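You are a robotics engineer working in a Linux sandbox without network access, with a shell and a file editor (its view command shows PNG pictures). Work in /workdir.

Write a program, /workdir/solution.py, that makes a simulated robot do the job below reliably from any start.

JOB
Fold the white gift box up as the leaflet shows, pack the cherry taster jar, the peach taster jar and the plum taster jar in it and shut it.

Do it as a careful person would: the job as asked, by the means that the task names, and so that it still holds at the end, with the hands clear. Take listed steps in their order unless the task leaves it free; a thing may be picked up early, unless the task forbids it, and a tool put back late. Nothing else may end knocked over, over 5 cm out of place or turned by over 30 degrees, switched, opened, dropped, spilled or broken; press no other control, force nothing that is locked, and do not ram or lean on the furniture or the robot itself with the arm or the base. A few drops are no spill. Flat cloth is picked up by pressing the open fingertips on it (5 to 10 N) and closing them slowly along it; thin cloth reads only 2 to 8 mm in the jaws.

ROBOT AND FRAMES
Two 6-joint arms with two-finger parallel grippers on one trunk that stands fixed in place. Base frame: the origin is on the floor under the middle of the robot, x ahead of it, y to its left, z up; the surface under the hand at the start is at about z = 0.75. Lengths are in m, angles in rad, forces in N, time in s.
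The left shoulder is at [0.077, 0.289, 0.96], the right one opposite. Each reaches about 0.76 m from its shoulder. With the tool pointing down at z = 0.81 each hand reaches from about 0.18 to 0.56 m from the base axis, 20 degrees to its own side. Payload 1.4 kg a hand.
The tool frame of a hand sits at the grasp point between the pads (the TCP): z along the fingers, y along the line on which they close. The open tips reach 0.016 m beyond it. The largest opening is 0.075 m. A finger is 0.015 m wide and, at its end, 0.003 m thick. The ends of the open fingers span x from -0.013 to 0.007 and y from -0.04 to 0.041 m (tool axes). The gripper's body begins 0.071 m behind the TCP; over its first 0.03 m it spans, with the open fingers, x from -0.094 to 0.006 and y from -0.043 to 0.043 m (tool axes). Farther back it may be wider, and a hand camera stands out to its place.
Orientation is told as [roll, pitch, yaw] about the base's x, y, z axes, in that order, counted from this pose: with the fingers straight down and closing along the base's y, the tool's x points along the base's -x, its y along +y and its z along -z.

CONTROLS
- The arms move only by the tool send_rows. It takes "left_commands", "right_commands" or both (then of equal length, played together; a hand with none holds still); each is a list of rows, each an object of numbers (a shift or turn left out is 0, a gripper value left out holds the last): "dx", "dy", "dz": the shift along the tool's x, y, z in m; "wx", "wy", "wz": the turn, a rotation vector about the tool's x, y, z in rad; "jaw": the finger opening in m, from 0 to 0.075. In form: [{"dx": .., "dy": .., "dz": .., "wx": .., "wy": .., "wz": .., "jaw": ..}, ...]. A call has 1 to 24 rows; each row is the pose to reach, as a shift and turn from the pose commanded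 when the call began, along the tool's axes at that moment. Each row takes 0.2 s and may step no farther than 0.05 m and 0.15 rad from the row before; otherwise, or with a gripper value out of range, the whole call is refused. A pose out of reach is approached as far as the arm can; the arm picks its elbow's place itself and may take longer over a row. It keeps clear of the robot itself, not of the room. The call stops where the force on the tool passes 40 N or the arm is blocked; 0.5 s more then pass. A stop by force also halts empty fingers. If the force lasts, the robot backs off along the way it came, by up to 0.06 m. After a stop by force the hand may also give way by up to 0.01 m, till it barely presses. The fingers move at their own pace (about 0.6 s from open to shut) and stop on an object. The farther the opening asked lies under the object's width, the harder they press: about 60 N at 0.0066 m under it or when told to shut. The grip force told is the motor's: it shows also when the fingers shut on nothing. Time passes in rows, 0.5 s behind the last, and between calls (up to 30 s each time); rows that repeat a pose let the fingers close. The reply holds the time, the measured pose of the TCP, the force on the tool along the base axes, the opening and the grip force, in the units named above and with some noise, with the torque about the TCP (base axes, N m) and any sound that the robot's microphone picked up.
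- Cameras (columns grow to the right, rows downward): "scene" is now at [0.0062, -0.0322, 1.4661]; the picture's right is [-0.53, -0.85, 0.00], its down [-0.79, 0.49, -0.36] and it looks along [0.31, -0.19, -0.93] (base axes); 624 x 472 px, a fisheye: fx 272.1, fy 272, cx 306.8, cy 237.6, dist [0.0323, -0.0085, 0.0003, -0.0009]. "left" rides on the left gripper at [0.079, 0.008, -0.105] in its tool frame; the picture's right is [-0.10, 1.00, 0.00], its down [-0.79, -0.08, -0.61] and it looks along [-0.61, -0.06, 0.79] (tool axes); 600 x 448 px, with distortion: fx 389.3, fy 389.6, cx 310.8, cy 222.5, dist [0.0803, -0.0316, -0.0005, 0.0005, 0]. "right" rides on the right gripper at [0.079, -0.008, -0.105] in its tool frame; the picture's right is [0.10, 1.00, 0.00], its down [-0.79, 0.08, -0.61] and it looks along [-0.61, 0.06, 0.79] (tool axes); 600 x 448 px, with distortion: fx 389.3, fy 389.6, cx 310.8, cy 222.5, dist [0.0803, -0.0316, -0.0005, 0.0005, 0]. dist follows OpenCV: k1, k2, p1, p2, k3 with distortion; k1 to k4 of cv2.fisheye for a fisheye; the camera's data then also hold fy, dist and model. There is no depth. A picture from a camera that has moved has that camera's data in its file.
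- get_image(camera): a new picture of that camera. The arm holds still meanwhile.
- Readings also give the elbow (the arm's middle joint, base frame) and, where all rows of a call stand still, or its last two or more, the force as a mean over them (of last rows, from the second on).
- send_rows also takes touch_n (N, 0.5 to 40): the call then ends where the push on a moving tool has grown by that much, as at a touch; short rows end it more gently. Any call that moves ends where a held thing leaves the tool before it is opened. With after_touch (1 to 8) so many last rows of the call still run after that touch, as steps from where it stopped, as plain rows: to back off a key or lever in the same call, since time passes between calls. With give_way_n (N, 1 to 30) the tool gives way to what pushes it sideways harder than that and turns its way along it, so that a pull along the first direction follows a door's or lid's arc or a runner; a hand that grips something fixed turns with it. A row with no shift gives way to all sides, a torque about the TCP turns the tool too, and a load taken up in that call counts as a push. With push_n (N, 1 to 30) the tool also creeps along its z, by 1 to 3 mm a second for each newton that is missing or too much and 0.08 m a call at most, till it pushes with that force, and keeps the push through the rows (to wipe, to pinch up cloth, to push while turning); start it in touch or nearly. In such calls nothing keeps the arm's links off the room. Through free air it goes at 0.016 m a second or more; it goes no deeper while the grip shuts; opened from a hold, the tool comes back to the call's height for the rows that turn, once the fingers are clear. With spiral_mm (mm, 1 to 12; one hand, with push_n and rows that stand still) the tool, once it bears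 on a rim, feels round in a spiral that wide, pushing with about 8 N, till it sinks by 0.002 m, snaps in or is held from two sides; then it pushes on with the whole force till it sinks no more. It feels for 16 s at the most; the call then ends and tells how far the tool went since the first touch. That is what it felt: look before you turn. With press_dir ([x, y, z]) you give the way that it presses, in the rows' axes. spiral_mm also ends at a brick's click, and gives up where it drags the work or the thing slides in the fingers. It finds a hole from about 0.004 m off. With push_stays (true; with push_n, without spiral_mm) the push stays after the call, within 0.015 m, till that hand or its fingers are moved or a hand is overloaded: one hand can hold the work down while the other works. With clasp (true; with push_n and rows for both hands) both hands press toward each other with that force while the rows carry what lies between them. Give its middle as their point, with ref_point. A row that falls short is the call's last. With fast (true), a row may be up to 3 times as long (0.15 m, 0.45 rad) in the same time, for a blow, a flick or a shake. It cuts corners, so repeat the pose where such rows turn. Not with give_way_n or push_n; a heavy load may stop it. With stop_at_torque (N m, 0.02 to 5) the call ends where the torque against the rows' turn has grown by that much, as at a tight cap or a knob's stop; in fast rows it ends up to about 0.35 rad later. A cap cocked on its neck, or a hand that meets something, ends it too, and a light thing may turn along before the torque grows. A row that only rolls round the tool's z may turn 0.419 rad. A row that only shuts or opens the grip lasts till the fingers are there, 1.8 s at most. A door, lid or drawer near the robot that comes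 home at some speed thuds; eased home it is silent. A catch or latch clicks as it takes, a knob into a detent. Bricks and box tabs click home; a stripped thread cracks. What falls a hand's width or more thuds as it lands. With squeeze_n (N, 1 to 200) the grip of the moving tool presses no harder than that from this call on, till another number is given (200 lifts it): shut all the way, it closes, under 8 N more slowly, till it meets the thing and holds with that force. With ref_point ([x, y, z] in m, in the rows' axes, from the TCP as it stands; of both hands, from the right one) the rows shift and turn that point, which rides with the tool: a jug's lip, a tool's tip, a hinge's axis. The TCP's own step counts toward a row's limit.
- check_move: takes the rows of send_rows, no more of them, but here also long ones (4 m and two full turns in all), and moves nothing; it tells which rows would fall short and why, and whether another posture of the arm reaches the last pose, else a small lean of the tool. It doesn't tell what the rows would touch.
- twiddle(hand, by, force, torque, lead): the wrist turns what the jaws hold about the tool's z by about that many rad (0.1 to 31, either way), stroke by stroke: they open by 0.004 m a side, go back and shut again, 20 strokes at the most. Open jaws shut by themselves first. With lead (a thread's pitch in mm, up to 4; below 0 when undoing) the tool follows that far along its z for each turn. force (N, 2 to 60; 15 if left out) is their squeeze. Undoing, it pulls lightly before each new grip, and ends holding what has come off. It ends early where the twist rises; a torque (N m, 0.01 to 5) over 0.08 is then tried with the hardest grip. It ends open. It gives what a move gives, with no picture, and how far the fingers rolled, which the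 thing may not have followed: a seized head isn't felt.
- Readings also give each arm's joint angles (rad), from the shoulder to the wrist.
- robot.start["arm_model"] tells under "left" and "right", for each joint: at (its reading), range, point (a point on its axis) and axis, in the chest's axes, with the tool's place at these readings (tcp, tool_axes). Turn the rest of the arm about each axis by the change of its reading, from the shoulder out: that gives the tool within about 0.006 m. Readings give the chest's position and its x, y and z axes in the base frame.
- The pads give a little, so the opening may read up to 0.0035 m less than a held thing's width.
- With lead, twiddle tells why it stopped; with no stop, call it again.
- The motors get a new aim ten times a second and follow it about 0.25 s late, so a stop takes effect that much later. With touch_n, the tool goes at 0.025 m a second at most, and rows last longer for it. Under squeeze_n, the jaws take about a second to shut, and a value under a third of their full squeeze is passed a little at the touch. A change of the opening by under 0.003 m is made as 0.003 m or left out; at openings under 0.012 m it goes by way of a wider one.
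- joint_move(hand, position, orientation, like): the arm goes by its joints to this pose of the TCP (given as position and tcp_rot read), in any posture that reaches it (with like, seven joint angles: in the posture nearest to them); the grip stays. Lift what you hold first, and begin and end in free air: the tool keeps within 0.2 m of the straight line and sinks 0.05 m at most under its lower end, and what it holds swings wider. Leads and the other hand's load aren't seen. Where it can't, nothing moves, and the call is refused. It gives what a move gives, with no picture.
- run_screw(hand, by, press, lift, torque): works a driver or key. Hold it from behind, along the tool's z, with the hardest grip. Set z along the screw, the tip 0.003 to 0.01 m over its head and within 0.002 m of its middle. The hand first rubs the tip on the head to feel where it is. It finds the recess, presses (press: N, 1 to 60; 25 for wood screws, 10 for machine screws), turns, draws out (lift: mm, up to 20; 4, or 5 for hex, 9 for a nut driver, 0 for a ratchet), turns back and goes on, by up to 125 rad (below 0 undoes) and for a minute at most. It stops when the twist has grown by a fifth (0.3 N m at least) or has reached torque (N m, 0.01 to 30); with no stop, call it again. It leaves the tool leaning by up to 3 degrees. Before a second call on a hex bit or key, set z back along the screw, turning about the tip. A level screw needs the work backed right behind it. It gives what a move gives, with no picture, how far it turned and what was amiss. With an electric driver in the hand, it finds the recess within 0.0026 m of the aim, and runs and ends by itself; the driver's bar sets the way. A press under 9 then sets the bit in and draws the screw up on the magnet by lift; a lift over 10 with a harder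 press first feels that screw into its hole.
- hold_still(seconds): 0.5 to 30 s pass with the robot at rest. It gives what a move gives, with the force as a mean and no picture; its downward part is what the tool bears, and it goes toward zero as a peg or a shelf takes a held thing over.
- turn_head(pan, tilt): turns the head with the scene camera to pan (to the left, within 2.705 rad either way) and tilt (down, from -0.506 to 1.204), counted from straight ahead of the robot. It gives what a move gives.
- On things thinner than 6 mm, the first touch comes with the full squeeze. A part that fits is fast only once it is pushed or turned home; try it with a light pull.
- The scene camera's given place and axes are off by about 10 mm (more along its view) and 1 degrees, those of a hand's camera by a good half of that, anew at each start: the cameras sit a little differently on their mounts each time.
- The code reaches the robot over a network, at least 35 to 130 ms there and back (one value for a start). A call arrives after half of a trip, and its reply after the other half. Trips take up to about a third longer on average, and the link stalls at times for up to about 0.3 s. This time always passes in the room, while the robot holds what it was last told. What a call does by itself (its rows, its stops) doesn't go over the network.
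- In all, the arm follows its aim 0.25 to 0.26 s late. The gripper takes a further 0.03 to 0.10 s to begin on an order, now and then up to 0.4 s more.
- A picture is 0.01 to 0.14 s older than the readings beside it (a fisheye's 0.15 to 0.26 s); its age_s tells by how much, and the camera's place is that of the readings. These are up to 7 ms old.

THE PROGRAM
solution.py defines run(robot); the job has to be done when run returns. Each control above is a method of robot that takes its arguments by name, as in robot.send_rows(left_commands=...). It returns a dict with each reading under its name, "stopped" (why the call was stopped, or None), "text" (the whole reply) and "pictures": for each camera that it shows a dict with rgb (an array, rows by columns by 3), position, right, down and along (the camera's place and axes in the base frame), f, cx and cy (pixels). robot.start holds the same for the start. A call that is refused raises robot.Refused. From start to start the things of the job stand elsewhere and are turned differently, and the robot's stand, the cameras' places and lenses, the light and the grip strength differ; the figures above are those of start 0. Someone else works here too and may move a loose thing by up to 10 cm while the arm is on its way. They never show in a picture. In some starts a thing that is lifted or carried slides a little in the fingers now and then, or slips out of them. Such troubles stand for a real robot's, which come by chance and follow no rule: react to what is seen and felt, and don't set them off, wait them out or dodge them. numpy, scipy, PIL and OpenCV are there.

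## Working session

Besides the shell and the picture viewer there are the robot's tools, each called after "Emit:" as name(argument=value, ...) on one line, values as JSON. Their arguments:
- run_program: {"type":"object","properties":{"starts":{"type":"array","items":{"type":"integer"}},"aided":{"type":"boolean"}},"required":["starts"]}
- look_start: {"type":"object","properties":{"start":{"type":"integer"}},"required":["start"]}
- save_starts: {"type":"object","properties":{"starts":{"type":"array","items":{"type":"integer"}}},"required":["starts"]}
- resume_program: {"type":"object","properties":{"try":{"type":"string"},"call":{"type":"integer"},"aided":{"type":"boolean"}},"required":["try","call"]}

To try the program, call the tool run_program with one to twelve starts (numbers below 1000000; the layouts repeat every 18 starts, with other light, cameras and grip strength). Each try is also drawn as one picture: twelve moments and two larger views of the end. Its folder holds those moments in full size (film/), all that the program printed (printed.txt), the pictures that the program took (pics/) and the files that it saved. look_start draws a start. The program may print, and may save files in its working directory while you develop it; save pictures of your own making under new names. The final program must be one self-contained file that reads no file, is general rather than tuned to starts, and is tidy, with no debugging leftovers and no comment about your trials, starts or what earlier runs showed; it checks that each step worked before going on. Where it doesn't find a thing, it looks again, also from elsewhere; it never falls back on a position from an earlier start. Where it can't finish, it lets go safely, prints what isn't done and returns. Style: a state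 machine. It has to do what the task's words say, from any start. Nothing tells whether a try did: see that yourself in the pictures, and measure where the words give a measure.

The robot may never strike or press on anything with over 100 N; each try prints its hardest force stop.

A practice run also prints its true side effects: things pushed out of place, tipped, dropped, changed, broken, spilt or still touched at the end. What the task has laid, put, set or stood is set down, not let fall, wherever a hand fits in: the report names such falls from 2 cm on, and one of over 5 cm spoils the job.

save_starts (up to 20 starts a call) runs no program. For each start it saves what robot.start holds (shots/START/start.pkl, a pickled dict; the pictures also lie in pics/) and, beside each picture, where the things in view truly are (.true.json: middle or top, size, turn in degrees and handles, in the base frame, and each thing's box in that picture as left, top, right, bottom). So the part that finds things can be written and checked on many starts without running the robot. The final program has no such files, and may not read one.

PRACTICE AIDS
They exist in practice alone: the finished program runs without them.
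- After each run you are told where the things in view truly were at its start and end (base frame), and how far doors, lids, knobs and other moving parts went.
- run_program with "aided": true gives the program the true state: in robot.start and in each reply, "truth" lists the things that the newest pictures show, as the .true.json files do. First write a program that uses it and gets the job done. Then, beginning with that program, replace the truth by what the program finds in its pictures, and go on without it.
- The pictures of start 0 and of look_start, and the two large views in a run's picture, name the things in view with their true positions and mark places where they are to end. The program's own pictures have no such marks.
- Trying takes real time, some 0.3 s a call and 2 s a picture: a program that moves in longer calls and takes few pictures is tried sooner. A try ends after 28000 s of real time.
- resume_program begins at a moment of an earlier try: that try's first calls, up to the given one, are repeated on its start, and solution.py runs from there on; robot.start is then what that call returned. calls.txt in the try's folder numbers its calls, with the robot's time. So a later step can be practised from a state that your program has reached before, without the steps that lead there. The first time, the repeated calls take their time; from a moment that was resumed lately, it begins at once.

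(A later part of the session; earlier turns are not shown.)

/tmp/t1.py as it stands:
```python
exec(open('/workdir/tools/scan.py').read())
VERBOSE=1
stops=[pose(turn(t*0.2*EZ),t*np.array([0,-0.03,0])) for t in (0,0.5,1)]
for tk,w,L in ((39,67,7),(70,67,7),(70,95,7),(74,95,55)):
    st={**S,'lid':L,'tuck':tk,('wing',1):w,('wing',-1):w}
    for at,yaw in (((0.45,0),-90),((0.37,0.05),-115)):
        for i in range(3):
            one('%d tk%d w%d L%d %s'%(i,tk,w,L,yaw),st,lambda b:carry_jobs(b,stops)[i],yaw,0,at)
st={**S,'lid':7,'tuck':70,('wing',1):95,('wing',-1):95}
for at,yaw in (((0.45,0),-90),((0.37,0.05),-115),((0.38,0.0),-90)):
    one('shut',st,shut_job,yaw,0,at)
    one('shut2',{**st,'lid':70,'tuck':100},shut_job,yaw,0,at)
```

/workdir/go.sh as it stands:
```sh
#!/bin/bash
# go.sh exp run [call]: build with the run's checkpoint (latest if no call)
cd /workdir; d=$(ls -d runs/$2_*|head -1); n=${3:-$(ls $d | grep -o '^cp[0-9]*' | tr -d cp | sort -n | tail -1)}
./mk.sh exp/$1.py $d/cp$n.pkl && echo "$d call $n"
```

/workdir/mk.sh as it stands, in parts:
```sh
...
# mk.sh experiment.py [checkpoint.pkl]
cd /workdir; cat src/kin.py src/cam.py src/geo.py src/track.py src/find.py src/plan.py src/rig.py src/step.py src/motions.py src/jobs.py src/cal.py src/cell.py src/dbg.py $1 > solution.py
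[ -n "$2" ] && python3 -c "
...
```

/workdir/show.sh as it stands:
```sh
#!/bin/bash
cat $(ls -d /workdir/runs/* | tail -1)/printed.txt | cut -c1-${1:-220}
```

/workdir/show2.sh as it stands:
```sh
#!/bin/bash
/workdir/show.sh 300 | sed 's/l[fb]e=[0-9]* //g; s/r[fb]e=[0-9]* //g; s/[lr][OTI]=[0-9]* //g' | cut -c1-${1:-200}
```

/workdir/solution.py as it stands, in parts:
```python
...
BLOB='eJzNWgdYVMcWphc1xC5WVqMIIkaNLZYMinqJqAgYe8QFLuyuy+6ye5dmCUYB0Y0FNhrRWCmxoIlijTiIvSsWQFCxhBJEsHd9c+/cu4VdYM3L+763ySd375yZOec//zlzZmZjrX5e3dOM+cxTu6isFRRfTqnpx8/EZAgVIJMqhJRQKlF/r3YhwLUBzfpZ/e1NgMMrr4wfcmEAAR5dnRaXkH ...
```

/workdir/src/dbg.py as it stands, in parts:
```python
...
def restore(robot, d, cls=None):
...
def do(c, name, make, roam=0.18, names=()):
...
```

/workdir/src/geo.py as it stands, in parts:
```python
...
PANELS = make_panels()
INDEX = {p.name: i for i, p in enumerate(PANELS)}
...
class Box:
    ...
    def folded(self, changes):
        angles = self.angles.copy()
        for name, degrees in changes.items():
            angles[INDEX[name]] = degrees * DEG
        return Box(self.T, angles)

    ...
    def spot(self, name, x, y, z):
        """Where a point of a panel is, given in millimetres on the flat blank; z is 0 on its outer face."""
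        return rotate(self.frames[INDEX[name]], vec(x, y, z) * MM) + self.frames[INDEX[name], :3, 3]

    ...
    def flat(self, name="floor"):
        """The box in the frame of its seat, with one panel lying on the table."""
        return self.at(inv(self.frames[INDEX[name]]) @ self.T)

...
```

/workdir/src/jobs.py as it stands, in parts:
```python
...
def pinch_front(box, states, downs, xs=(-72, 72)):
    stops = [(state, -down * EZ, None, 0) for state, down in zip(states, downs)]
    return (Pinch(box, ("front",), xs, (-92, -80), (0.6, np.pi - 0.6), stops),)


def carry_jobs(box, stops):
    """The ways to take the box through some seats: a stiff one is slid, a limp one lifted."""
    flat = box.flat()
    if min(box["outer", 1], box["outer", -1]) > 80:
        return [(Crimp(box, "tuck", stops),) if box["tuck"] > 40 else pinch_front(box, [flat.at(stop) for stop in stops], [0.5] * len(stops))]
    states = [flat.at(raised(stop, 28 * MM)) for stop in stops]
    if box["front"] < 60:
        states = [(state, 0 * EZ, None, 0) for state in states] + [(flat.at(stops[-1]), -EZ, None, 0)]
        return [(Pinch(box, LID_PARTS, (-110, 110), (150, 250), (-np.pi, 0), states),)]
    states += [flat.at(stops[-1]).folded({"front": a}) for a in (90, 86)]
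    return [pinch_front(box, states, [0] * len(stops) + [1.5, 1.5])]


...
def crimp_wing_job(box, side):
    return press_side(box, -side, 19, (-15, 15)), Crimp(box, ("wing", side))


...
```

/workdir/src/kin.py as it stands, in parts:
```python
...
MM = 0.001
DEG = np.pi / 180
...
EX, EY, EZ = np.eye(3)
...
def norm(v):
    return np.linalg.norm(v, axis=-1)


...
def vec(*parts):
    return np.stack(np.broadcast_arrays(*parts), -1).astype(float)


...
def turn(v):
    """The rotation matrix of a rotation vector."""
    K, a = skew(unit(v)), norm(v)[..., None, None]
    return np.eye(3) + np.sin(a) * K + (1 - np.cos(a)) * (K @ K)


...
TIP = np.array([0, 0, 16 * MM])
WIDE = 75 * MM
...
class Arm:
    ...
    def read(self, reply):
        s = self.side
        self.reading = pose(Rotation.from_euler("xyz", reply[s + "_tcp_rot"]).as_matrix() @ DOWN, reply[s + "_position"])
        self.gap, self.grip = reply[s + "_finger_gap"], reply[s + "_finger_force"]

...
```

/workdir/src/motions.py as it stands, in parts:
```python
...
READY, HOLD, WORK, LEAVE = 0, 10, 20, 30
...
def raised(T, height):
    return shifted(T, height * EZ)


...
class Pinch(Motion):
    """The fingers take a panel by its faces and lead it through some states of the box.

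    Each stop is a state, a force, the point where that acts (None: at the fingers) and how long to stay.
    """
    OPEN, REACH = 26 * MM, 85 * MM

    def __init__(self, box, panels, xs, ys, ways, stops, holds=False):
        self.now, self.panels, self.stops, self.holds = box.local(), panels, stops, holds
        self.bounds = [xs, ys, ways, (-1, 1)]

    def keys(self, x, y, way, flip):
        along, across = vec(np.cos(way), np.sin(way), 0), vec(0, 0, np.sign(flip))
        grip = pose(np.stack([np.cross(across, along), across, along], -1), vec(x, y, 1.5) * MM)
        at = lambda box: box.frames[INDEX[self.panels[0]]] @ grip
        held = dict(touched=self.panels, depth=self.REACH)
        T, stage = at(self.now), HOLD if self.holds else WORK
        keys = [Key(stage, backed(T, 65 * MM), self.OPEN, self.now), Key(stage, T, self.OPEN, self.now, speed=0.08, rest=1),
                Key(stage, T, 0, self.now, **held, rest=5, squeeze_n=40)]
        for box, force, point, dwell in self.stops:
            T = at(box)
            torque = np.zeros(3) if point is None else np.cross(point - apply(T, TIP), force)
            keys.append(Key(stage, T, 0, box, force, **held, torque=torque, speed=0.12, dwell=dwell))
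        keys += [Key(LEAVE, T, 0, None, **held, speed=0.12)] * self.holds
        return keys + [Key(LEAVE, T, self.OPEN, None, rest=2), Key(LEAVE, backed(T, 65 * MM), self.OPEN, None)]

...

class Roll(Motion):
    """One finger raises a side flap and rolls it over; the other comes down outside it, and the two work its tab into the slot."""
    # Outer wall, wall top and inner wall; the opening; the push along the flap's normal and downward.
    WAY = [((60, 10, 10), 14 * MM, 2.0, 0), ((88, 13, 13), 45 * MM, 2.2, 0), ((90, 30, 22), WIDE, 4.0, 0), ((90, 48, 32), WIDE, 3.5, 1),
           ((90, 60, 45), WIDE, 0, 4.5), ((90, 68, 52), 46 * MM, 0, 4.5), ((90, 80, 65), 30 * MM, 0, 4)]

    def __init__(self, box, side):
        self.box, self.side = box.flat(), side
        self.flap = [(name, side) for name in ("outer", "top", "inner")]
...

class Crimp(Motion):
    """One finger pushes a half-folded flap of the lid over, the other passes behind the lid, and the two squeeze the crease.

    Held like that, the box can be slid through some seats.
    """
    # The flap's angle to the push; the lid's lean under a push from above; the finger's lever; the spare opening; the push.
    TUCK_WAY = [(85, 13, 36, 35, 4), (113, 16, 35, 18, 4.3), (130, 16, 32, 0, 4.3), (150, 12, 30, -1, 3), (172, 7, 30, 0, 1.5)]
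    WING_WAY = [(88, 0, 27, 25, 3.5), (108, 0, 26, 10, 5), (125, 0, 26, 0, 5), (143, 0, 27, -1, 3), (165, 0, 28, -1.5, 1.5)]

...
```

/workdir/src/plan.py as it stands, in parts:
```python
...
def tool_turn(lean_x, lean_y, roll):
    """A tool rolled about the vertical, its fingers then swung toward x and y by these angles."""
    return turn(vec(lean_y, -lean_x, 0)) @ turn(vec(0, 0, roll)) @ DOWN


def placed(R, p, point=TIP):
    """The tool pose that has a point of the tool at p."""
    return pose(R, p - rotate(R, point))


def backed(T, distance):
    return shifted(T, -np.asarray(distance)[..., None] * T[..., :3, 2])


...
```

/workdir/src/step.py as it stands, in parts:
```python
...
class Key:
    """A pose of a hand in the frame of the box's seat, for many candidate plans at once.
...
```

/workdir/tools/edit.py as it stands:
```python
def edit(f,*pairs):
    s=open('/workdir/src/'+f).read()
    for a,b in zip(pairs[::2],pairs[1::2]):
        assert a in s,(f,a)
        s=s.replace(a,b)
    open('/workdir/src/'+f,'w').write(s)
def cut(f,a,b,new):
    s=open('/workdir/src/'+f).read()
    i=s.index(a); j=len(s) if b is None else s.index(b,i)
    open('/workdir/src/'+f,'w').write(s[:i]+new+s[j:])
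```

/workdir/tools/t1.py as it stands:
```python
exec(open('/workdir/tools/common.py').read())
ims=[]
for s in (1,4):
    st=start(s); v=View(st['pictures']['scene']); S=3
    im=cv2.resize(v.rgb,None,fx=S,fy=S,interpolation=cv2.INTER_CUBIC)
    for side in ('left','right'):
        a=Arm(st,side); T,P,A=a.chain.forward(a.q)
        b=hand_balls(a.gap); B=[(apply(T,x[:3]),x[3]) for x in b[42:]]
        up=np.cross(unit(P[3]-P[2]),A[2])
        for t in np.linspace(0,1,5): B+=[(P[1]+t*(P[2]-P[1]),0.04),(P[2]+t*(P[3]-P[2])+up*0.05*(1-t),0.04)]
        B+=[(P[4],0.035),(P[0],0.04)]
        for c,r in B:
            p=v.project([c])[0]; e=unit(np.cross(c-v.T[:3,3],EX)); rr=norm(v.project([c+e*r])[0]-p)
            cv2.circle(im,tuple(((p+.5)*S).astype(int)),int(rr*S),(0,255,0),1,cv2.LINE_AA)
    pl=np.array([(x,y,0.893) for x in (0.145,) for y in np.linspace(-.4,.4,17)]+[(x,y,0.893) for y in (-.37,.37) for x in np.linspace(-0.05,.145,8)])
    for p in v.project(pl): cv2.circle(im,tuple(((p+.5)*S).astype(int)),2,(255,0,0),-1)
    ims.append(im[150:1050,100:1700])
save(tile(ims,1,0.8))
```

```bash
cd /workdir; cat > /tmp/new.py <<'E'
class Crimp(Motion):
    """One finger pushes a half-folded flap of the lid over, the other passes behind the lid, and the two squeeze the crease."""
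    # The lid's lean and the flap's angle; the finger's lever; the spare opening; the push.
    TUCK_WAY = [(13, 72, 39, 33, 4), (17, 98, 39, 18, 4.5), (17, 118, 37, 0, 5)]
    WING_WAY = [(7, 88, 27, 25, 3.5), (7, 108, 26, 10, 5), (7, 125, 26, 0, 5), (7, 143, 27, -1, 3)]

    def __init__(self, box, flap, most=None):
        self.box, self.flap = box.flat(), flap
        self.panel, self.side = PANELS[INDEX[flap]], flap != "tuck" and flap[1]
        self.way = (self.WING_WAY + [(7, most, 28, -1.5, 1.5)] if self.side else self.TUCK_WAY)[int(box[flap] > 75):]
        self.push = vec(-0.85 * self.side, 0.15, -0.25) if self.side else -EZ
        place, lean = ((160, 178), sorted((-0.5 * self.side, -1.5 * self.side))) if self.side else ((-45, 45), (-0.7, 0.7))
        self.bounds = [place, lean, (-0.4, 0.4), (-0.3, 0.3), (-1, 1)]

    def keys(self, place, lean_x, lean_y, roll, flip):
        R = tool_turn(lean_x, lean_y, roll) @ turn(vec(0, 0, np.pi * (flip < 0)))

        def at(box, lever, jaw, gap):
            x, y, _ = np.moveaxis(self.panel.pivot / MM + lever * self.panel.out + np.multiply.outer(place, abs(self.panel.axis)), -1, 0)
            return placed(R, box.spot(self.flap, x, y, -gap), vec(0, -np.sign(flip) * jaw / 2, TIP[2]))

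        touch = dict(touched=("lid", self.flap), depth=60 * MM, speed=0.06, squeeze_n=20, persist=3)
        T = at(self.box, self.way[0][2], WIDE, 7)
        keys = [Key(WORK, backed(T, 45 * MM), WIDE, self.box), Key(WORK, T, WIDE, self.box, **touch)]
        for step in self.way:
            lid, angle, lever, spare, push = step
            box, jaw = self.box.folded({"lid": lid, self.flap: angle}), (lever * np.sin(angle * DEG) + 3.5 + spare) * MM
            T = at(box, lever, jaw, 1)
            keys.append(Key(WORK, T, jaw, box, push * self.push, **touch, rest=3 * (angle > 90), dwell=8 * (step is self.way[-1])))
        box = self.box.folded({self.flap: 0.6 * angle})
        T = at(box, lever, WIDE, 9)
        return keys + [Key(WORK, T, WIDE, box, **touch, rest=2), Key(WORK, backed(T, 55 * MM), WIDE, box)]

    def flaws(self, place, lean_x, lean_y, roll, flip):
        return [(place - np.mean(self.bounds[0])) / np.ptp(self.bounds[0]) * 2, 3 * (lean_x + self.side), 4 * lean_y, 6 * roll]


class Shut(Motion):
    """The fingers squeeze the tuck toward the lid, lead it in behind the front wall and let it go; one of them pushes the lid down."""
    # Lid and tuck; for the fingers on the tuck and on the lid, the distance from the ridge and from the card; the push forward and down.
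    WAY = [(13, 88, (41, 1), (4, 22), 0, 3), (18, 108, (41, 1), (22, 9), 0.3, 4.3), (23, 120, (40, 0), (33, 0), 0.5, 4.5),
           (38, 121, (40, 0), (35, 0), 0.5, 4.5), (52, 121, (40, 0), (36, 0), 0.3, 4), (62, 120, (39, 0), (36, 0), 0, 4),
           (70, 104, (22, 4), (36, 1), 0, 4.5), (78, 96, (8, 20), (36, 1), 0, 6), (90, 90, (3, 24), (36, 1), 0, 11)]

    def __init__(self, box):
        self.box, self.tucked = box.flat(), box["lid"] > 58 and box["lid"] + box["tuck"] > 160
        self.bounds = [(-40, 40), (-0.9, 0.9), (-0.9, 0.9), (-1, 1)]

    def keys(self, x, first_lean, last_lean, flip):
        def at(box, front, back, t):
            behind = box.spot("lid", x, 211.4 - back[0], -back[1])
            across = box.spot("tuck", x, 211.4 + front[0], -front[1]) - behind
            jaw, slope = np.minimum(norm(across), WIDE), np.arctan2(-across[..., 2], -across[..., 1])
            R = turn(vec(slope, 0, 0)) @ tool_turn(first_lean + t * (last_lean - first_lean), 0, 0) @ turn(vec(0, 0, np.pi * (flip < 0)))
            return placed(R, behind + across / 2), jaw

        def state(lid, tuck):
            wings = {("wing", s): max(self.box["wing", s], min(45 + lid, 88)) for s in (1, -1)}
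            return self.box.folded({"lid": max(lid, self.box["lid"]), "tuck": tuck, **wings})

        touch = dict(touched=("lid", "tuck"), depth=45 * MM, speed=0.06, squeeze_n=25, persist=3)
        T, jaw = at(self.box, (0, 20), (36, 8), 1) if self.tucked else at(self.box, (40, 7), (-18, 30), 0)
        keys = [Key(WORK, backed(T, 45 * MM), jaw, self.box), Key(WORK, T, jaw, self.box, **touch)]
        for i, (lid, tuck, front, back, ahead, down) in list(enumerate(self.WAY))[7 * self.tucked:]:
            box = state(lid, tuck)
            T, jaw = at(box, front, back, min(i / 5, 1))
            keys.append(Key(WORK, T, jaw, box, vec(0, -ahead, -down), **touch, rest=3 * (i in (1, 2, 5)), dwell=15 * (lid == 90)))
        return keys + [Key(WORK, raised(T, 4 * MM), jaw, box, **touch), Key(WORK, raised(T, 60 * MM), jaw, box)]

    def flaws(self, x, first_lean, last_lean, flip):
        return [x / 20, 2 * first_lean, 2 * last_lean, 2 * (first_lean - last_lean)]
E
python3 - <<'E'
exec(open('tools/edit.py').read())
cut('motions.py','class Crimp(Motion):',None,open('/tmp/new.py').read())
edit('jobs.py','''[(Crimp(box, "tuck", stops),) if box["tuck"] > 40 else pinch_front(box, [flat.at(stop) for stop in stops], [0.5] * len(stops))]''',
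'''[pinch_front(box, [flat.at(stop) for stop in stops], [0.5] * len(stops)), pinch_side(box, stops, 1), pinch_side(box, stops, -1)]''',
'''def carry_jobs''','''def pinch_side(box, stops, side):
    stops = [(box.flat().at(stop), -0.5 * EZ, None, 0) for stop in stops]
    return (SidePinch(box, side, stops),)


def carry_jobs''',
'''Crimp(box, ("wing", side))''','''Crimp(box, ("wing", side), 159 if box["wing", side] < 72 else 165)''')
edit('motions.py','''class Roll(Motion):''','''class SidePinch(Pinch):
    """The fingers take a finished side wall from above."""
    OPEN, MIDDLE, THICK = 30 * MM, 4.7, 9 * MM

    def __init__(self, box, side, stops):
        panels = tuple((name, side) for name in ("outer", "top", "inner", "front ear", "back ear"))
        super().__init__(box, panels, sorted((side * 128, side * 144)), (-32, 10), np.pi * (side > 0) + np.array([-1, 1]), stops)


class Roll(Motion):''',
'''    OPEN, REACH = 26 * MM, 85 * MM
''','''    OPEN, MIDDLE, THICK, REACH = 26 * MM, 1.5, 0, 85 * MM
''','vec(x, y, 1.5) * MM','vec(x, y, self.MIDDLE) * MM',
'held = dict(touched=self.panels, depth=self.REACH)','held = dict(touched=self.panels, depth=self.REACH, gap=self.THICK)')
E
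OMP_NUM_THREADS=1 python3 /tmp/t1.py | grep -v '^  x' | paste - - | cut -c1-170
```

```text
0 tk39 w67 L7 -90	  l cost 2.3 room 1.07 flaws 0.0 seat 0.0
1 tk39 w67 L7 -90	  r cost 7.8 room 0.89 flaws 0.2 seat 0.0; 0.1 box(h0) 0.9 b16; 0.2 box(h0) 0.9 b38; 0.3 box(h0) 0.9 b38; 0.4 box(h0) 0.9 b38; 0.5 box(h0) 0.9 b38; 0.6 
2 tk39 w67 L7 -90	  r cost 11.5 room 0.46 flaws 0.2 seat 0.0; 0.7 obst 0.5 b58; 0.1 box(h0) 0.9 b38; 0.2 box(h0) 0.9 b18; 0.3 box(h0) 0.9 b18; 0.4 box(h0) 0.9 b18; 0.5 bo
0 tk39 w67 L7 -115	  r cost 0.1 room 1.38 flaws 0.0 seat 0.0
1 tk39 w67 L7 -115	  r cost 208.0 room -0.47 flaws 0.0 seat 0.0; 0 own; 0.1 box(h0) -0.5 b58; 0.2 box(h0) -0.5 b58; 0.3 box(h0) -0.5 b58; 0.4 box(h0) -0.5 b58; 0.5 box(h0
2 tk39 w67 L7 -115	  l cost 130.4 room -1.56 flaws 0.2 seat 0.0; 0.7 lee 0.8; 0.7 obst -1.6 b58; 0.2 box(h0) 0.6 b18; 0.3 box(h0) 0.6 b18; 0.4 box(h0) 0.6 b18; 0.5 box(h0
0 tk70 w67 L7 -90	  l cost 3.9 room 1.03 flaws 0.2 seat 0.0
1 tk70 w67 L7 -90	  r cost 12.8 room 0.78 flaws 0.2 seat 0.0; 0.1 box(h0) 0.8 b16; 0.2 box(h0) 0.8 b38; 0.3 box(h0) 0.8 b38; 0.4 box(h0) 0.8 b38; 0.5 box(h0) 0.8 b38; 0.6
2 tk70 w67 L7 -90	  r cost 17.0 room 0.42 flaws 0.2 seat 0.0; 0.7 obst 0.4 b58; 0.1 box(h0) 0.8 b38; 0.2 box(h0) 0.8 b38; 0.3 box(h0) 0.8 b38; 0.4 box(h0) 0.8 b38; 0.5 bo
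0 tk70 w67 L7 -115	  r cost 0.5 room 1.35 flaws 0.1 seat 0.0
1 tk70 w67 L7 -115	  r cost 161.1 room -0.16 flaws 0.0 seat 0.0; 0.7 obst 1.0 b46; 0 own; 0.1 box(h0) -0.2 b58; 0.2 box(h0) -0.2 b58; 0.3 box(h0) -0.2 b58; 0.4 box(h0) -0
2 tk70 w67 L7 -115	  l cost 139.5 room -1.57 flaws 0.2 seat 0.0; 0.7 lee 0.7; 0.7 obst -1.6 b58; 0.1 box(h0) 0.7 b44; 0.2 box(h0) 0.6 b18; 0.3 box(h0) 0.6 b18; 0.4 box(h0
0 tk70 w95 L7 -90	  l cost 8.8 room 0.60 flaws 0.0 seat 0.0; 0.0 box(h0) 0.6 b49; 0.1 box(h0) 0.8 b60; 0.2 box(h0) 0.8 b60; 0.3 box(h0) 0.8 b60; 0.4 box(h0) 1.0 b60; 0.7 
1 tk70 w95 L7 -90	  r cost 16.6 room 0.76 flaws 0.2 seat 0.0; 0.1 box(h0) 0.8 b16; 0.2 box(h0) 0.8 b38; 0.3 box(h0) 0.8 b38; 0.4 box(h0) 0.8 b38; 0.5 box(h0) 0.8 b38; 0.6
2 tk70 w95 L7 -90	  r cost 22.8 room 0.31 flaws 0.2 seat 0.0; 0.7 obst 0.3 b58; 0.1 box(h0) 0.7 b38; 0.2 box(h0) 0.7 b38; 0.3 box(h0) 0.7 b38; 0.4 box(h0) 0.7 b38; 0.5 bo
0 tk70 w95 L7 -115	  r cost 6.0 room 0.61 flaws 0.0 seat 0.0; 0.0 box(h0) 0.6 b47; 0.7 box(h0) 0.6 b47
1 tk70 w95 L7 -115	  r cost 164.6 room -0.16 flaws 0.0 seat 0.0; 0.7 obst 1.0 b46; 0 own; 0.1 box(h0) -0.2 b58; 0.2 box(h0) -0.2 b58; 0.3 box(h0) -0.2 b58; 0.4 box(h0) -0
2 tk70 w95 L7 -115	  l cost 168.2 room -1.80 flaws 0.2 seat 0.0; 0.7 lee 0.8; 0.7 obst -1.8 b58; 0.1 box(h0) 0.8 b38; 0.2 box(h0) 0.5 b40; 0.3 box(h0) 0.5 b40; 0.4 box(h0
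0 tk74 w95 L55 -90	  r cost 1365.4 room -0.98 flaws 0.1 seat 0.0; 0.1 box(h0) -1.0 b8; 0.2 box(h0) -0.9 b8; 0.3 box(h0) -0.9 b8; 0.4 box(h0) -0.9 b8; 0.5 box(h0) -0.9 b8;
1 tk74 w95 L55 -90	  r cost 2098.8 room -1.02 flaws 0.2 seat 0.0; 0.1 box(h0) -1.0 b13; 0.2 box(h0) -1.0 b13; 0.3 box(h0) -1.0 b13; 0.4 box(h0) -1.0 b13; 0.5 box(h0) -1.0
2 tk74 w95 L55 -90	  l cost 2162.0 room -1.05 flaws 0.2 seat 0.0; 0.7 obst -0.8 b58; 0.1 box(h0) -1.0 b35; 0.2 box(h0) -1.0 b35; 0.3 box(h0) -1.0 b35; 0.4 box(h0) -1.0 b3
0 tk74 w95 L55 -115	  l cost 1323.5 room -1.02 flaws 0.0 seat 0.0; 0.1 box(h0) -1.0 b30; 0.2 box(h0) -0.9 b30; 0.3 box(h0) -0.9 b30; 0.4 box(h0) -0.9 b30; 0.5 box(h0) -0.
1 tk74 w95 L55 -115	  r cost 1506.5 room -1.59 flaws 0.1 seat 0.0; 0.7 obst -1.6 b46; 0.0 box(h0) -0.2 b28; 0.1 box(h0) -0.7 b50; 0.2 box(h0) -0.7 b50; 0.3 box(h0) -0.7 b
2 tk74 w95 L55 -115	  r cost 2233.7 room -2.90 flaws 0.1 seat 0.0; 0.0 lee -2.9; 0.7 obst -0.3 b54; 0.0 box(h0) -0.1 b9; 0.1 box(h0) -1.6 b52; 0.2 box(h0) -1.6 b52; 0.3 b
shut	  l cost 1.4 room 1.47 flaws 1.4 seat 0.0
shut2	  l cost 0.3 room 1.57 flaws 0.3 seat 0.0
shut	  l cost 0.2 room 1.48 flaws 0.2 seat 0.0
shut2	  l cost 0.0 room 3.11 flaws 0.0 seat 0.0
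shut	  l cost 0.4 room 1.56 flaws 0.4 seat 0.0
shut2	  l cost 0.0 room 1.59 flaws 0.0 seat 0.0
```

```bash
cd /workdir; python3 - <<'E'
exec(open('tools/edit.py').read())
cut('motions.py','class SidePinch','class Roll(Motion)','')
cut('jobs.py','def pinch_side','def carry_jobs','')
edit('jobs.py',', pinch_side(box, stops, 1), pinch_side(box, stops, -1)]',']')
edit('motions.py','''    OPEN, MIDDLE, THICK, REACH = 26 * MM, 1.5, 0, 85 * MM
''','''    OPEN, REACH = 26 * MM, 85 * MM
''','vec(x, y, self.MIDDLE) * MM','vec(x, y, 1.5) * MM',', depth=self.REACH, gap=self.THICK)',', depth=self.REACH)')
E
cat > exp/e43.py <<'E'
def run(robot):
    global VERBOSE
    c=restore(robot,BLOB)
    c.things[0].top=0.035
    VERBOSE=1
    do(c,'crimp tuck',crimp_tuck_job)
    for s in (-1,1):
      for _ in range(2):
        do(c,'crimp wing',lambda b:crimp_wing_job(b,s))
        if c.box['wing',s]>=85: break
      else: return
    VERBOSE=2
    do(c,'shut',shut_job)
E
./go.sh e43 064 529
```

```text
runs/064_start2 call 529
```

Emit:
resume_program(try="064_start2", call=529, aided=true)

```text
start 2: the program ran to its end; ended at 1475 s after 75 calls; force stops 0; side effects: none; picture: runs/070_start2/film.png
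truly, at the start (base frame, m): white gift box middle [0.389, 0.171, 0.751], turned -64.0 degrees; cherry taster jar middle [0.385, -0.25, 0.773], turned -68.0 degrees; white gift box inside top [0.393, 0.173, 0.753], turned -64.0 degrees; peach taster jar middle [0.459, -0.22, 0.773], turned -68.0 degrees; plum taster jar middle [0.533, -0.189, 0.773], turned -68.0 degrees; white gift box front wall middle [0.315, 0.136, 0.751], turned to 0.0 degrees (shut 90.0, open 0.0); white gift box right front ear middle [0.365, 0.035, 0.751], turned to -0.0 degrees (shut 90.0, open 0.0); white gift box left front ear middle [0.267, 0.238, 0.751], turned to -0.0 degrees (shut 90.0, open 0.0); white gift box right outer wall middle [0.443, 0.06, 0.751], turned to -0.0 degrees (shut 90.0, open 0.0); white gift box left outer wall middle [0.335, 0.283, 0.751], turned to -0.0 degrees (shut 90.0, open 0.0); white gift box back wall middle [0.463, 0.207, 0.751], turned to -0.0 degrees (shut 90.0, open 0.0); white gift box right wall top middle [0.458, 0.029, 0.751], turned to -0.0 degrees (shut 90.0, open 0.0); white gift box left wall top middle [0.32, 0.313, 0.751], turned to -0.0 degrees (shut 90.0, open 0.0); white gift box right back ear middle [0.51, 0.105, 0.751], turned to 0.0 degrees (shut 90.0, open 0.0); white gift box right inner wall middle [0.472, 0.0, 0.751], turned to -0.0 degrees (shut 90.0, open 0.0); white gift box left back ear middle [0.412, 0.308, 0.751], turned to 0.0 degrees (shut 90.0, open 0.0)
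truly, at the end (base frame, m): white gift box middle [0.399, 0.007, 0.752], turned -98.0 degrees; cherry taster jar middle [0.385, -0.25, 0.773], turned -68.0 degrees; peach taster jar middle [0.459, -0.22, 0.773], turned -68.0 degrees; plum taster jar middle [0.533, -0.189, 0.773], turned -68.0 degrees; white gift box right wall top middle [0.387, -0.082, 0.812], turned to 94.8 degrees (shut 90.0, open 0.0); white gift box lid middle [0.4, 0.007, 0.81], turned to 91.4 degrees (shut 90.0, open 0.0); white gift box right outer wall middle [0.387, -0.085, 0.782], turned to 89.6 degrees (shut 90.0, open 0.0); white gift box right lid wing middle [0.39, -0.075, 0.788], turned to 89.0 degrees (shut 90.0, open 0.0); white gift box right inner wall middle [0.388, -0.078, 0.782], turned to 84.5 degrees (shut 90.0, open 0.0); white gift box front wall middle [0.348, 0.014, 0.782], turned to 89.2 degrees (shut 90.0, open 0.0); white gift box tuck flap middle [0.351, 0.014, 0.781], turned to 88.2 degrees (shut 90.0, open 0.0); taster jar tray middle [0.459, -0.22, 0.755], turned -68.0 degrees; white gift box left wall top middle [0.412, 0.097, 0.813], turned to 84.7 degrees (shut 90.0, open 0.0); white gift box left lid wing middle [0.412, 0.089, 0.788], turned to 89.0 degrees (shut 90.0, open 0.0); white gift box left front ear middle [0.383, 0.1, 0.781], turned to 89.4 degrees (shut 90.0, open 0.0); white gift box left inner wall middle [0.411, 0.093, 0.783], turned to 94.6 degrees (shut 90.0, open 0.0)
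truly, parts that move: white gift box front wall turns from 90 (shut) to 0 (open) degrees: 0 at the start, 0 to 90.4 on the way, 89.2 at the end; white gift box right front ear turns from 90 (shut) to 0 (open) degrees: -0 at the start, -0 to -0 on the way, -0 at the end; white gift box left front ear turns from 90 (shut) to 0 (open) degrees: -0 at the start, -0 to 89.5 on the way, 89.4 at the end; white gift box right outer wall turns from 90 (shut) to 0 (open) degrees: -0 at the start, -0 to 90 on the way, 89.6 at the end; white gift box left outer wall turns from 90 (shut) to 0 (open) degrees: -0 at the start, -0 to 90.4 on the way, 89.6 at the end; white gift box back wall turns from 90 (shut) to 0 (open) degrees: -0 at the start, -0 to 91.3 on the way, 91.2 at the end; white gift box right wall top turns from 90 (shut) to 0 (open) degrees: -0 at the start, -0 to 95.3 on the way, 94.8 at the end; white gift box left wall top turns from 90 (shut) to 0 (open) degrees: -0 at the start, -0 to 84.7 on the way, 84.7 at the end
y 5 r 60,37,111 F -1,-1,-1 g17 | B=91 L=6 TK=70 lbe=90 lO=90 lT=85 lI=95 lW=88 rO=90 rT=95 rI=84 rW=132 (403 8 y-97 t5) 
1413 key 6 r 58,40,114 F -1,-1,-2 g12 | B=91 L=5 TK=70 lbe=90 lO=90 lT=85 lI=95 lW=88 rO=90 rT=95 rI=84 rW=145 (403 8 y-97 t6) 
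1414 key 7 r 84,52,107 F 2,-1,0 g75 | F=90 B=91 L=6 lbe=90 lO=90 lT=85 lI=95 lW=88 rO=90 rT=95 rI=84 rW=86 (403 8 y-97 t6) 
1416 key 8 r 128,56,133 F 2,0,0 g75 | F=90 B=91 L=6 lbe=90 lO=90 lT=85 lI=95 lW=88 rO=90 rT=95 rI=84 rW=86 (403 8 y-97 t6) 
1417 key 4 l -100,6,100 F 0,0,0 g0 | B=91 L=6 TK=70 lbe=90 lO=90 lT=85 lI=95 lW=88 rO=90 rT=95 rI=84 rW=86 (403 8 y-97 t0) 
look 584: F=90 B=91 L=6 TK=70 rfe=89 rbe=89 rW=86 rO=90 rT=95 rI=84 lfe=90 lbe=89 lW=88 lO=90 lT=85 lI=95 box(0.394 0.006 0.749 y-98 t0) share 0.84 off [-0.  -0.  -0.  -1.3  1.6 -1. ]
shut 2s
  l cost 0.4 room 1.56 flaws 0.4 seat 0.0
  x -0.86 0.26 0.13 0.12 0.39 0.01 -1.70
1435 key 1 l -1,34,176 F 0,1,0 g66 | F=90 B=91 L=6 TK=70 lO=90 lT=85 lI=95 lW=88 rT=95 rI=84 rW=86 (403 8 y-97 t0) 
1436 key 2 l -1,15,150 F 0,1,-2 g66 | F=90 B=91 L=15 TK=92 lO=90 lT=85 lI=95 lW=88 rT=95 rI=84 rW=86 (403 8 y-97 t0) 
1439 key 3 l -2,2,130 F 0,1,-3 g51 | F=90 B=91 L=17 TK=108 lO=90 lT=85 lI=95 lW=88 rT=95 rI=84 rW=86 (402 9 y-97 t0) 
1441 key 4 l -1,4,126 F 0,1,-6 g38 | F=90 B=91 L=17 TK=122 lO=90 lT=85 lI=95 lW=88 rT=95 rI=84 rW=86 (397 9 y-97 t0) 
1442 key 5 l -1,-10,109 F 1,1,-6 g38 | F=90 B=91 L=33 TK=126 lO=90 lT=85 lI=95 lW=88 rT=95 rI=84 rW=86 (397 9 y-97 t0) 
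1444 key 6 l -1,-19,92 F 1,2,-6 g40 | F=90 B=91 L=48 TK=126 lO=90 lT=85 lI=95 lW=88 rT=95 rI=84 rW=88 (397 8 y-97 t0) 
1446 key 7 l -2,-24,81 F 1,3,-6 g40 | F=90 B=91 L=59 TK=126 lO=90 lT=85 lI=95 lW=88 rT=95 rI=84 rW=88 (397 8 y-97 t0) 
1447 key 8 l 0,-28,80 F 0,0,-4 g44 | F=90 B=91 L=65 TK=108 lO=90 lT=85 lI=95 lW=88 rT=95 rI=84 rW=88 (399 6 y-97 t0) 
1449 key 9 l 1,-35,73 F 0,0,-4 g58 | F=90 B=91 L=76 TK=101 lO=90 lT=85 lI=95 lW=89 rT=95 rI=84 rW=89 (400 6 y-98 t0) 
1465 key 10 l 1,-40,56 F 0,0,-9 g62 | F=89 B=91 L=91 TK=88 lO=90 lT=85 lI=95 lW=89 rT=95 rI=84 rW=89 (399 7 y-98 t0) 
1467 key 11 l -2,-44,62 F 0,0,1 g61 | F=89 B=91 L=91 TK=88 lO=90 lT=85 lI=95 lW=89 rT=95 rI=84 rW=89 (399 7 y-98 t0) 
1468 key 12 l -1,-45,117 F 0,0,1 g61 | F=89 B=91 L=91 TK=88 lO=90 lT=85 lI=95 lW=89 rT=95 rI=84 rW=89 (399 7 y-98 t0) 
look 604: F=88 B=90 L=91 TK=88 rfe=89 rbe=89 rW=89 rO=89 rT=95 rI=85 lfe=89 lbe=89 lW=89 lO=89 lT=85 lI=95 box(0.391 0.005 0.750 y-98 t0) share 0.79 off [-0.   0.5  0.6 -0.6  1.6 -0.1]
```

```bash
cd /workdir; ./show2.sh 130 | grep -v '^  x'
```

```text
crimp tuck 1s
  l cost 0.8 room 1.55 flaws 0.8 seat 0.0
1304 key 1 l -8,56,197 F 0,-1,1 g74 | F=90 B=91 L=6 TK=39 lW=68 rW=67 (399 14 y-99 t0) 
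1305 key 2 l -7,26,169 F 0,1,-4 g74 | F=90 B=91 L=18 TK=64 lW=68 rW=67 (399 14 y-99 t0) 
1307 key 3 l -6,18,149 F 0,0,-5 g59 | F=90 B=91 L=18 TK=97 lW=70 rW=66 (399 14 y-99 t0) 
1318 key 4 l -8,8,131 F 0,0,-3 g37 | F=90 B=91 L=17 TK=119 lW=68 rW=66 (397 14 y-100 t0) 
1320 key 5 l -5,42,186 F 0,0,0 g75 | F=90 B=91 L=7 TK=71 lW=68 rW=66 (405 10 y-99 t0) 
1321 key 6 l -16,33,235 F 0,-1,1 g75 | F=90 B=91 L=7 TK=71 lW=68 rW=66 (405 10 y-99 t0) 
look 543: F=90 B=91 L=7 TK=71 rW=67 lW=69 box(0.396 0.008 0.750 y-99 t0) share 0.81 off [ 0.   0.2  0.3 -1.3  1.  -0.1]
crimp wing 3s
  r cost 25.8 room 0.85 flaws 24.2 seat 0.0
1338 key 1 r 90,-16,72 F 0,1,-1 g0 | F=90 B=91 L=7 TK=71 lW=68 rW=66 (405 10 y-99 t0) 
1340 key 2 r 91,-21,61 F 0,0,-17 g0 | F=90 B=91 L=7 TK=71 lW=68 rW=66 (405 10 y-99 t0) 
1346 key 1 l -99,57,110 F -1,-1,1 g75 | F=90 L=7 lW=68 rW=66 (405 10 y-99 t0) 
1348 key 2 l -82,41,110 F 1,0,0 g57 | F=90 L=7 TK=71 lW=92 rW=66 (405 10 y-99 t0) 
1349 key 3 l -71,33,110 F 1,1,0 g38 | F=90 L=6 TK=71 lW=109 rW=66 (405 10 y-99 t0) 
1351 key 4 l -67,33,111 F 2,-1,0 g26 | F=90 L=7 TK=70 lW=121 rW=66 (405 10 y-99 t1) 
1352 key 5 l -64,36,113 F 3,0,-1 g18 | F=90 L=7 TK=70 lW=135 rW=66 (405 10 y-99 t2) 
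1366 key 6 l -60,41,117 F 2,-1,-1 g11 | F=90 L=4 TK=70 lW=150 rW=66 (404 7 y-97 t3) 
1368 key 7 l -87,50,116 F -2,-1,1 g75 | F=90 L=5 TK=70 lW=88 rW=66 (404 7 y-97 t0) 
1369 key 8 l -134,50,147 F -1,0,0 g75 | F=90 B=90 L=5 TK=70 lW=88 rW=66 (404 7 y-97 t0) 
1371 key 4 r 83,-26,95 F 0,-1,4 g0 | F=90 B=90 L=5 TK=70 lW=88 rW=66 (404 7 y-97 t0) 
look 564: F=90 B=90 L=6 TK=70 rW=67 lW=88 box(0.395 0.004 0.750 y-97 t0) share 0.78 off [ 0.3  0.1  0.4 -1.7  0.  -0.4]
crimp wing 2s
  l cost 7.9 room 1.11 flaws 7.3 seat 0.0
1386 key 1 l -88,3,71 F 0,0,0 g0 | F=90 B=90 L=5 TK=70 lW=88 rW=66 (404 7 y-97 t0) 
1388 key 2 l -95,1,58 F 0,2,-16 g0 | F=90 B=90 L=5 TK=70 lW=88 rW=66 (404 7 y-97 t0) 
1396 key 1 r 96,59,109 F 0,0,0 g75 | F=90 B=90 L=5 lW=88 rW=66 (404 7 y-97 t0) 
1398 key 2 r 79,43,105 F 0,0,0 g56 | B=90 L=5 TK=70 lW=88 rW=91 (404 7 y-97 t0) 
1400 key 3 r 70,34,104 F 0,1,0 g38 | B=90 L=5 TK=70 lW=88 rW=106 (404 7 y-97 t1) 
1401 key 4 r 63,35,109 F 0,-1,-1 g25 | B=91 L=6 TK=70 lW=88 rW=117 (404 8 y-97 t4) 
1403 key 5 r 60,37,111 F -1,-1,-1 g17 | B=91 L=6 TK=70 lW=88 rW=132 (403 8 y-97 t5) 
1413 key 6 r 58,40,114 F -1,-1,-2 g12 | B=91 L=5 TK=70 lW=88 rW=145 (403 8 y-97 t6) 
1414 key 7 r 84,52,107 F 2,-1,0 g75 | F=90 B=91 L=6 lW=88 rW=86 (403 8 y-97 t6) 
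1416 key 8 r 128,56,133 F 2,0,0 g75 | F=90 B=91 L=6 lW=88 rW=86 (403 8 y-97 t6) 
1417 key 4 l -100,6,100 F 0,0,0 g0 | B=91 L=6 TK=70 lW=88 rW=86 (403 8 y-97 t0) 
look 584: F=90 B=91 L=6 TK=70 rW=86 lW=88 box(0.394 0.006 0.749 y-98 t0) share 0.84 off [-0.  -0.  -0.  -1.3  1.6 -1. ]
shut 2s
  l cost 0.4 room 1.56 flaws 0.4 seat 0.0
1435 key 1 l -1,34,176 F 0,1,0 g66 | F=90 B=91 L=6 TK=70 lW=88 rW=86 (403 8 y-97 t0) 
1436 key 2 l -1,15,150 F 0,1,-2 g66 | F=90 B=91 L=15 TK=92 lW=88 rW=86 (403 8 y-97 t0) 
1439 key 3 l -2,2,130 F 0,1,-3 g51 | F=90 B=91 L=17 TK=108 lW=88 rW=86 (402 9 y-97 t0) 
1441 key 4 l -1,4,126 F 0,1,-6 g38 | F=90 B=91 L=17 TK=122 lW=88 rW=86 (397 9 y-97 t0) 
1442 key 5 l -1,-10,109 F 1,1,-6 g38 | F=90 B=91 L=33 TK=126 lW=88 rW=86 (397 9 y-97 t0) 
1444 key 6 l -1,-19,92 F 1,2,-6 g40 | F=90 B=91 L=48 TK=126 lW=88 rW=88 (397 8 y-97 t0) 
1446 key 7 l -2,-24,81 F 1,3,-6 g40 | F=90 B=91 L=59 TK=126 lW=88 rW=88 (397 8 y-97 t0) 
1447 key 8 l 0,-28,80 F 0,0,-4 g44 | F=90 B=91 L=65 TK=108 lW=88 rW=88 (399 6 y-97 t0) 
1449 key 9 l 1,-35,73 F 0,0,-4 g58 | F=90 B=91 L=76 TK=101 lW=89 rW=89 (400 6 y-98 t0) 
1465 key 10 l 1,-40,56 F 0,0,-9 g62 | F=89 B=91 L=91 TK=88 lW=89 rW=89 (399 7 y-98 t0) 
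1467 key 11 l -2,-44,62 F 0,0,1 g61 | F=89 B=91 L=91 TK=88 lW=89 rW=89 (399 7 y-98 t0) 
1468 key 12 l -1,-45,117 F 0,0,1 g61 | F=89 B=91 L=91 TK=88 lW=89 rW=89 (399 7 y-98 t0) 
look 604: F=88 B=90 L=91 TK=88 rW=89 lW=89 box(0.391 0.005 0.750 y-98 t0) share 0.79 off [-0.   0.5  0.6 -0.6  1.6 -0.1]
```

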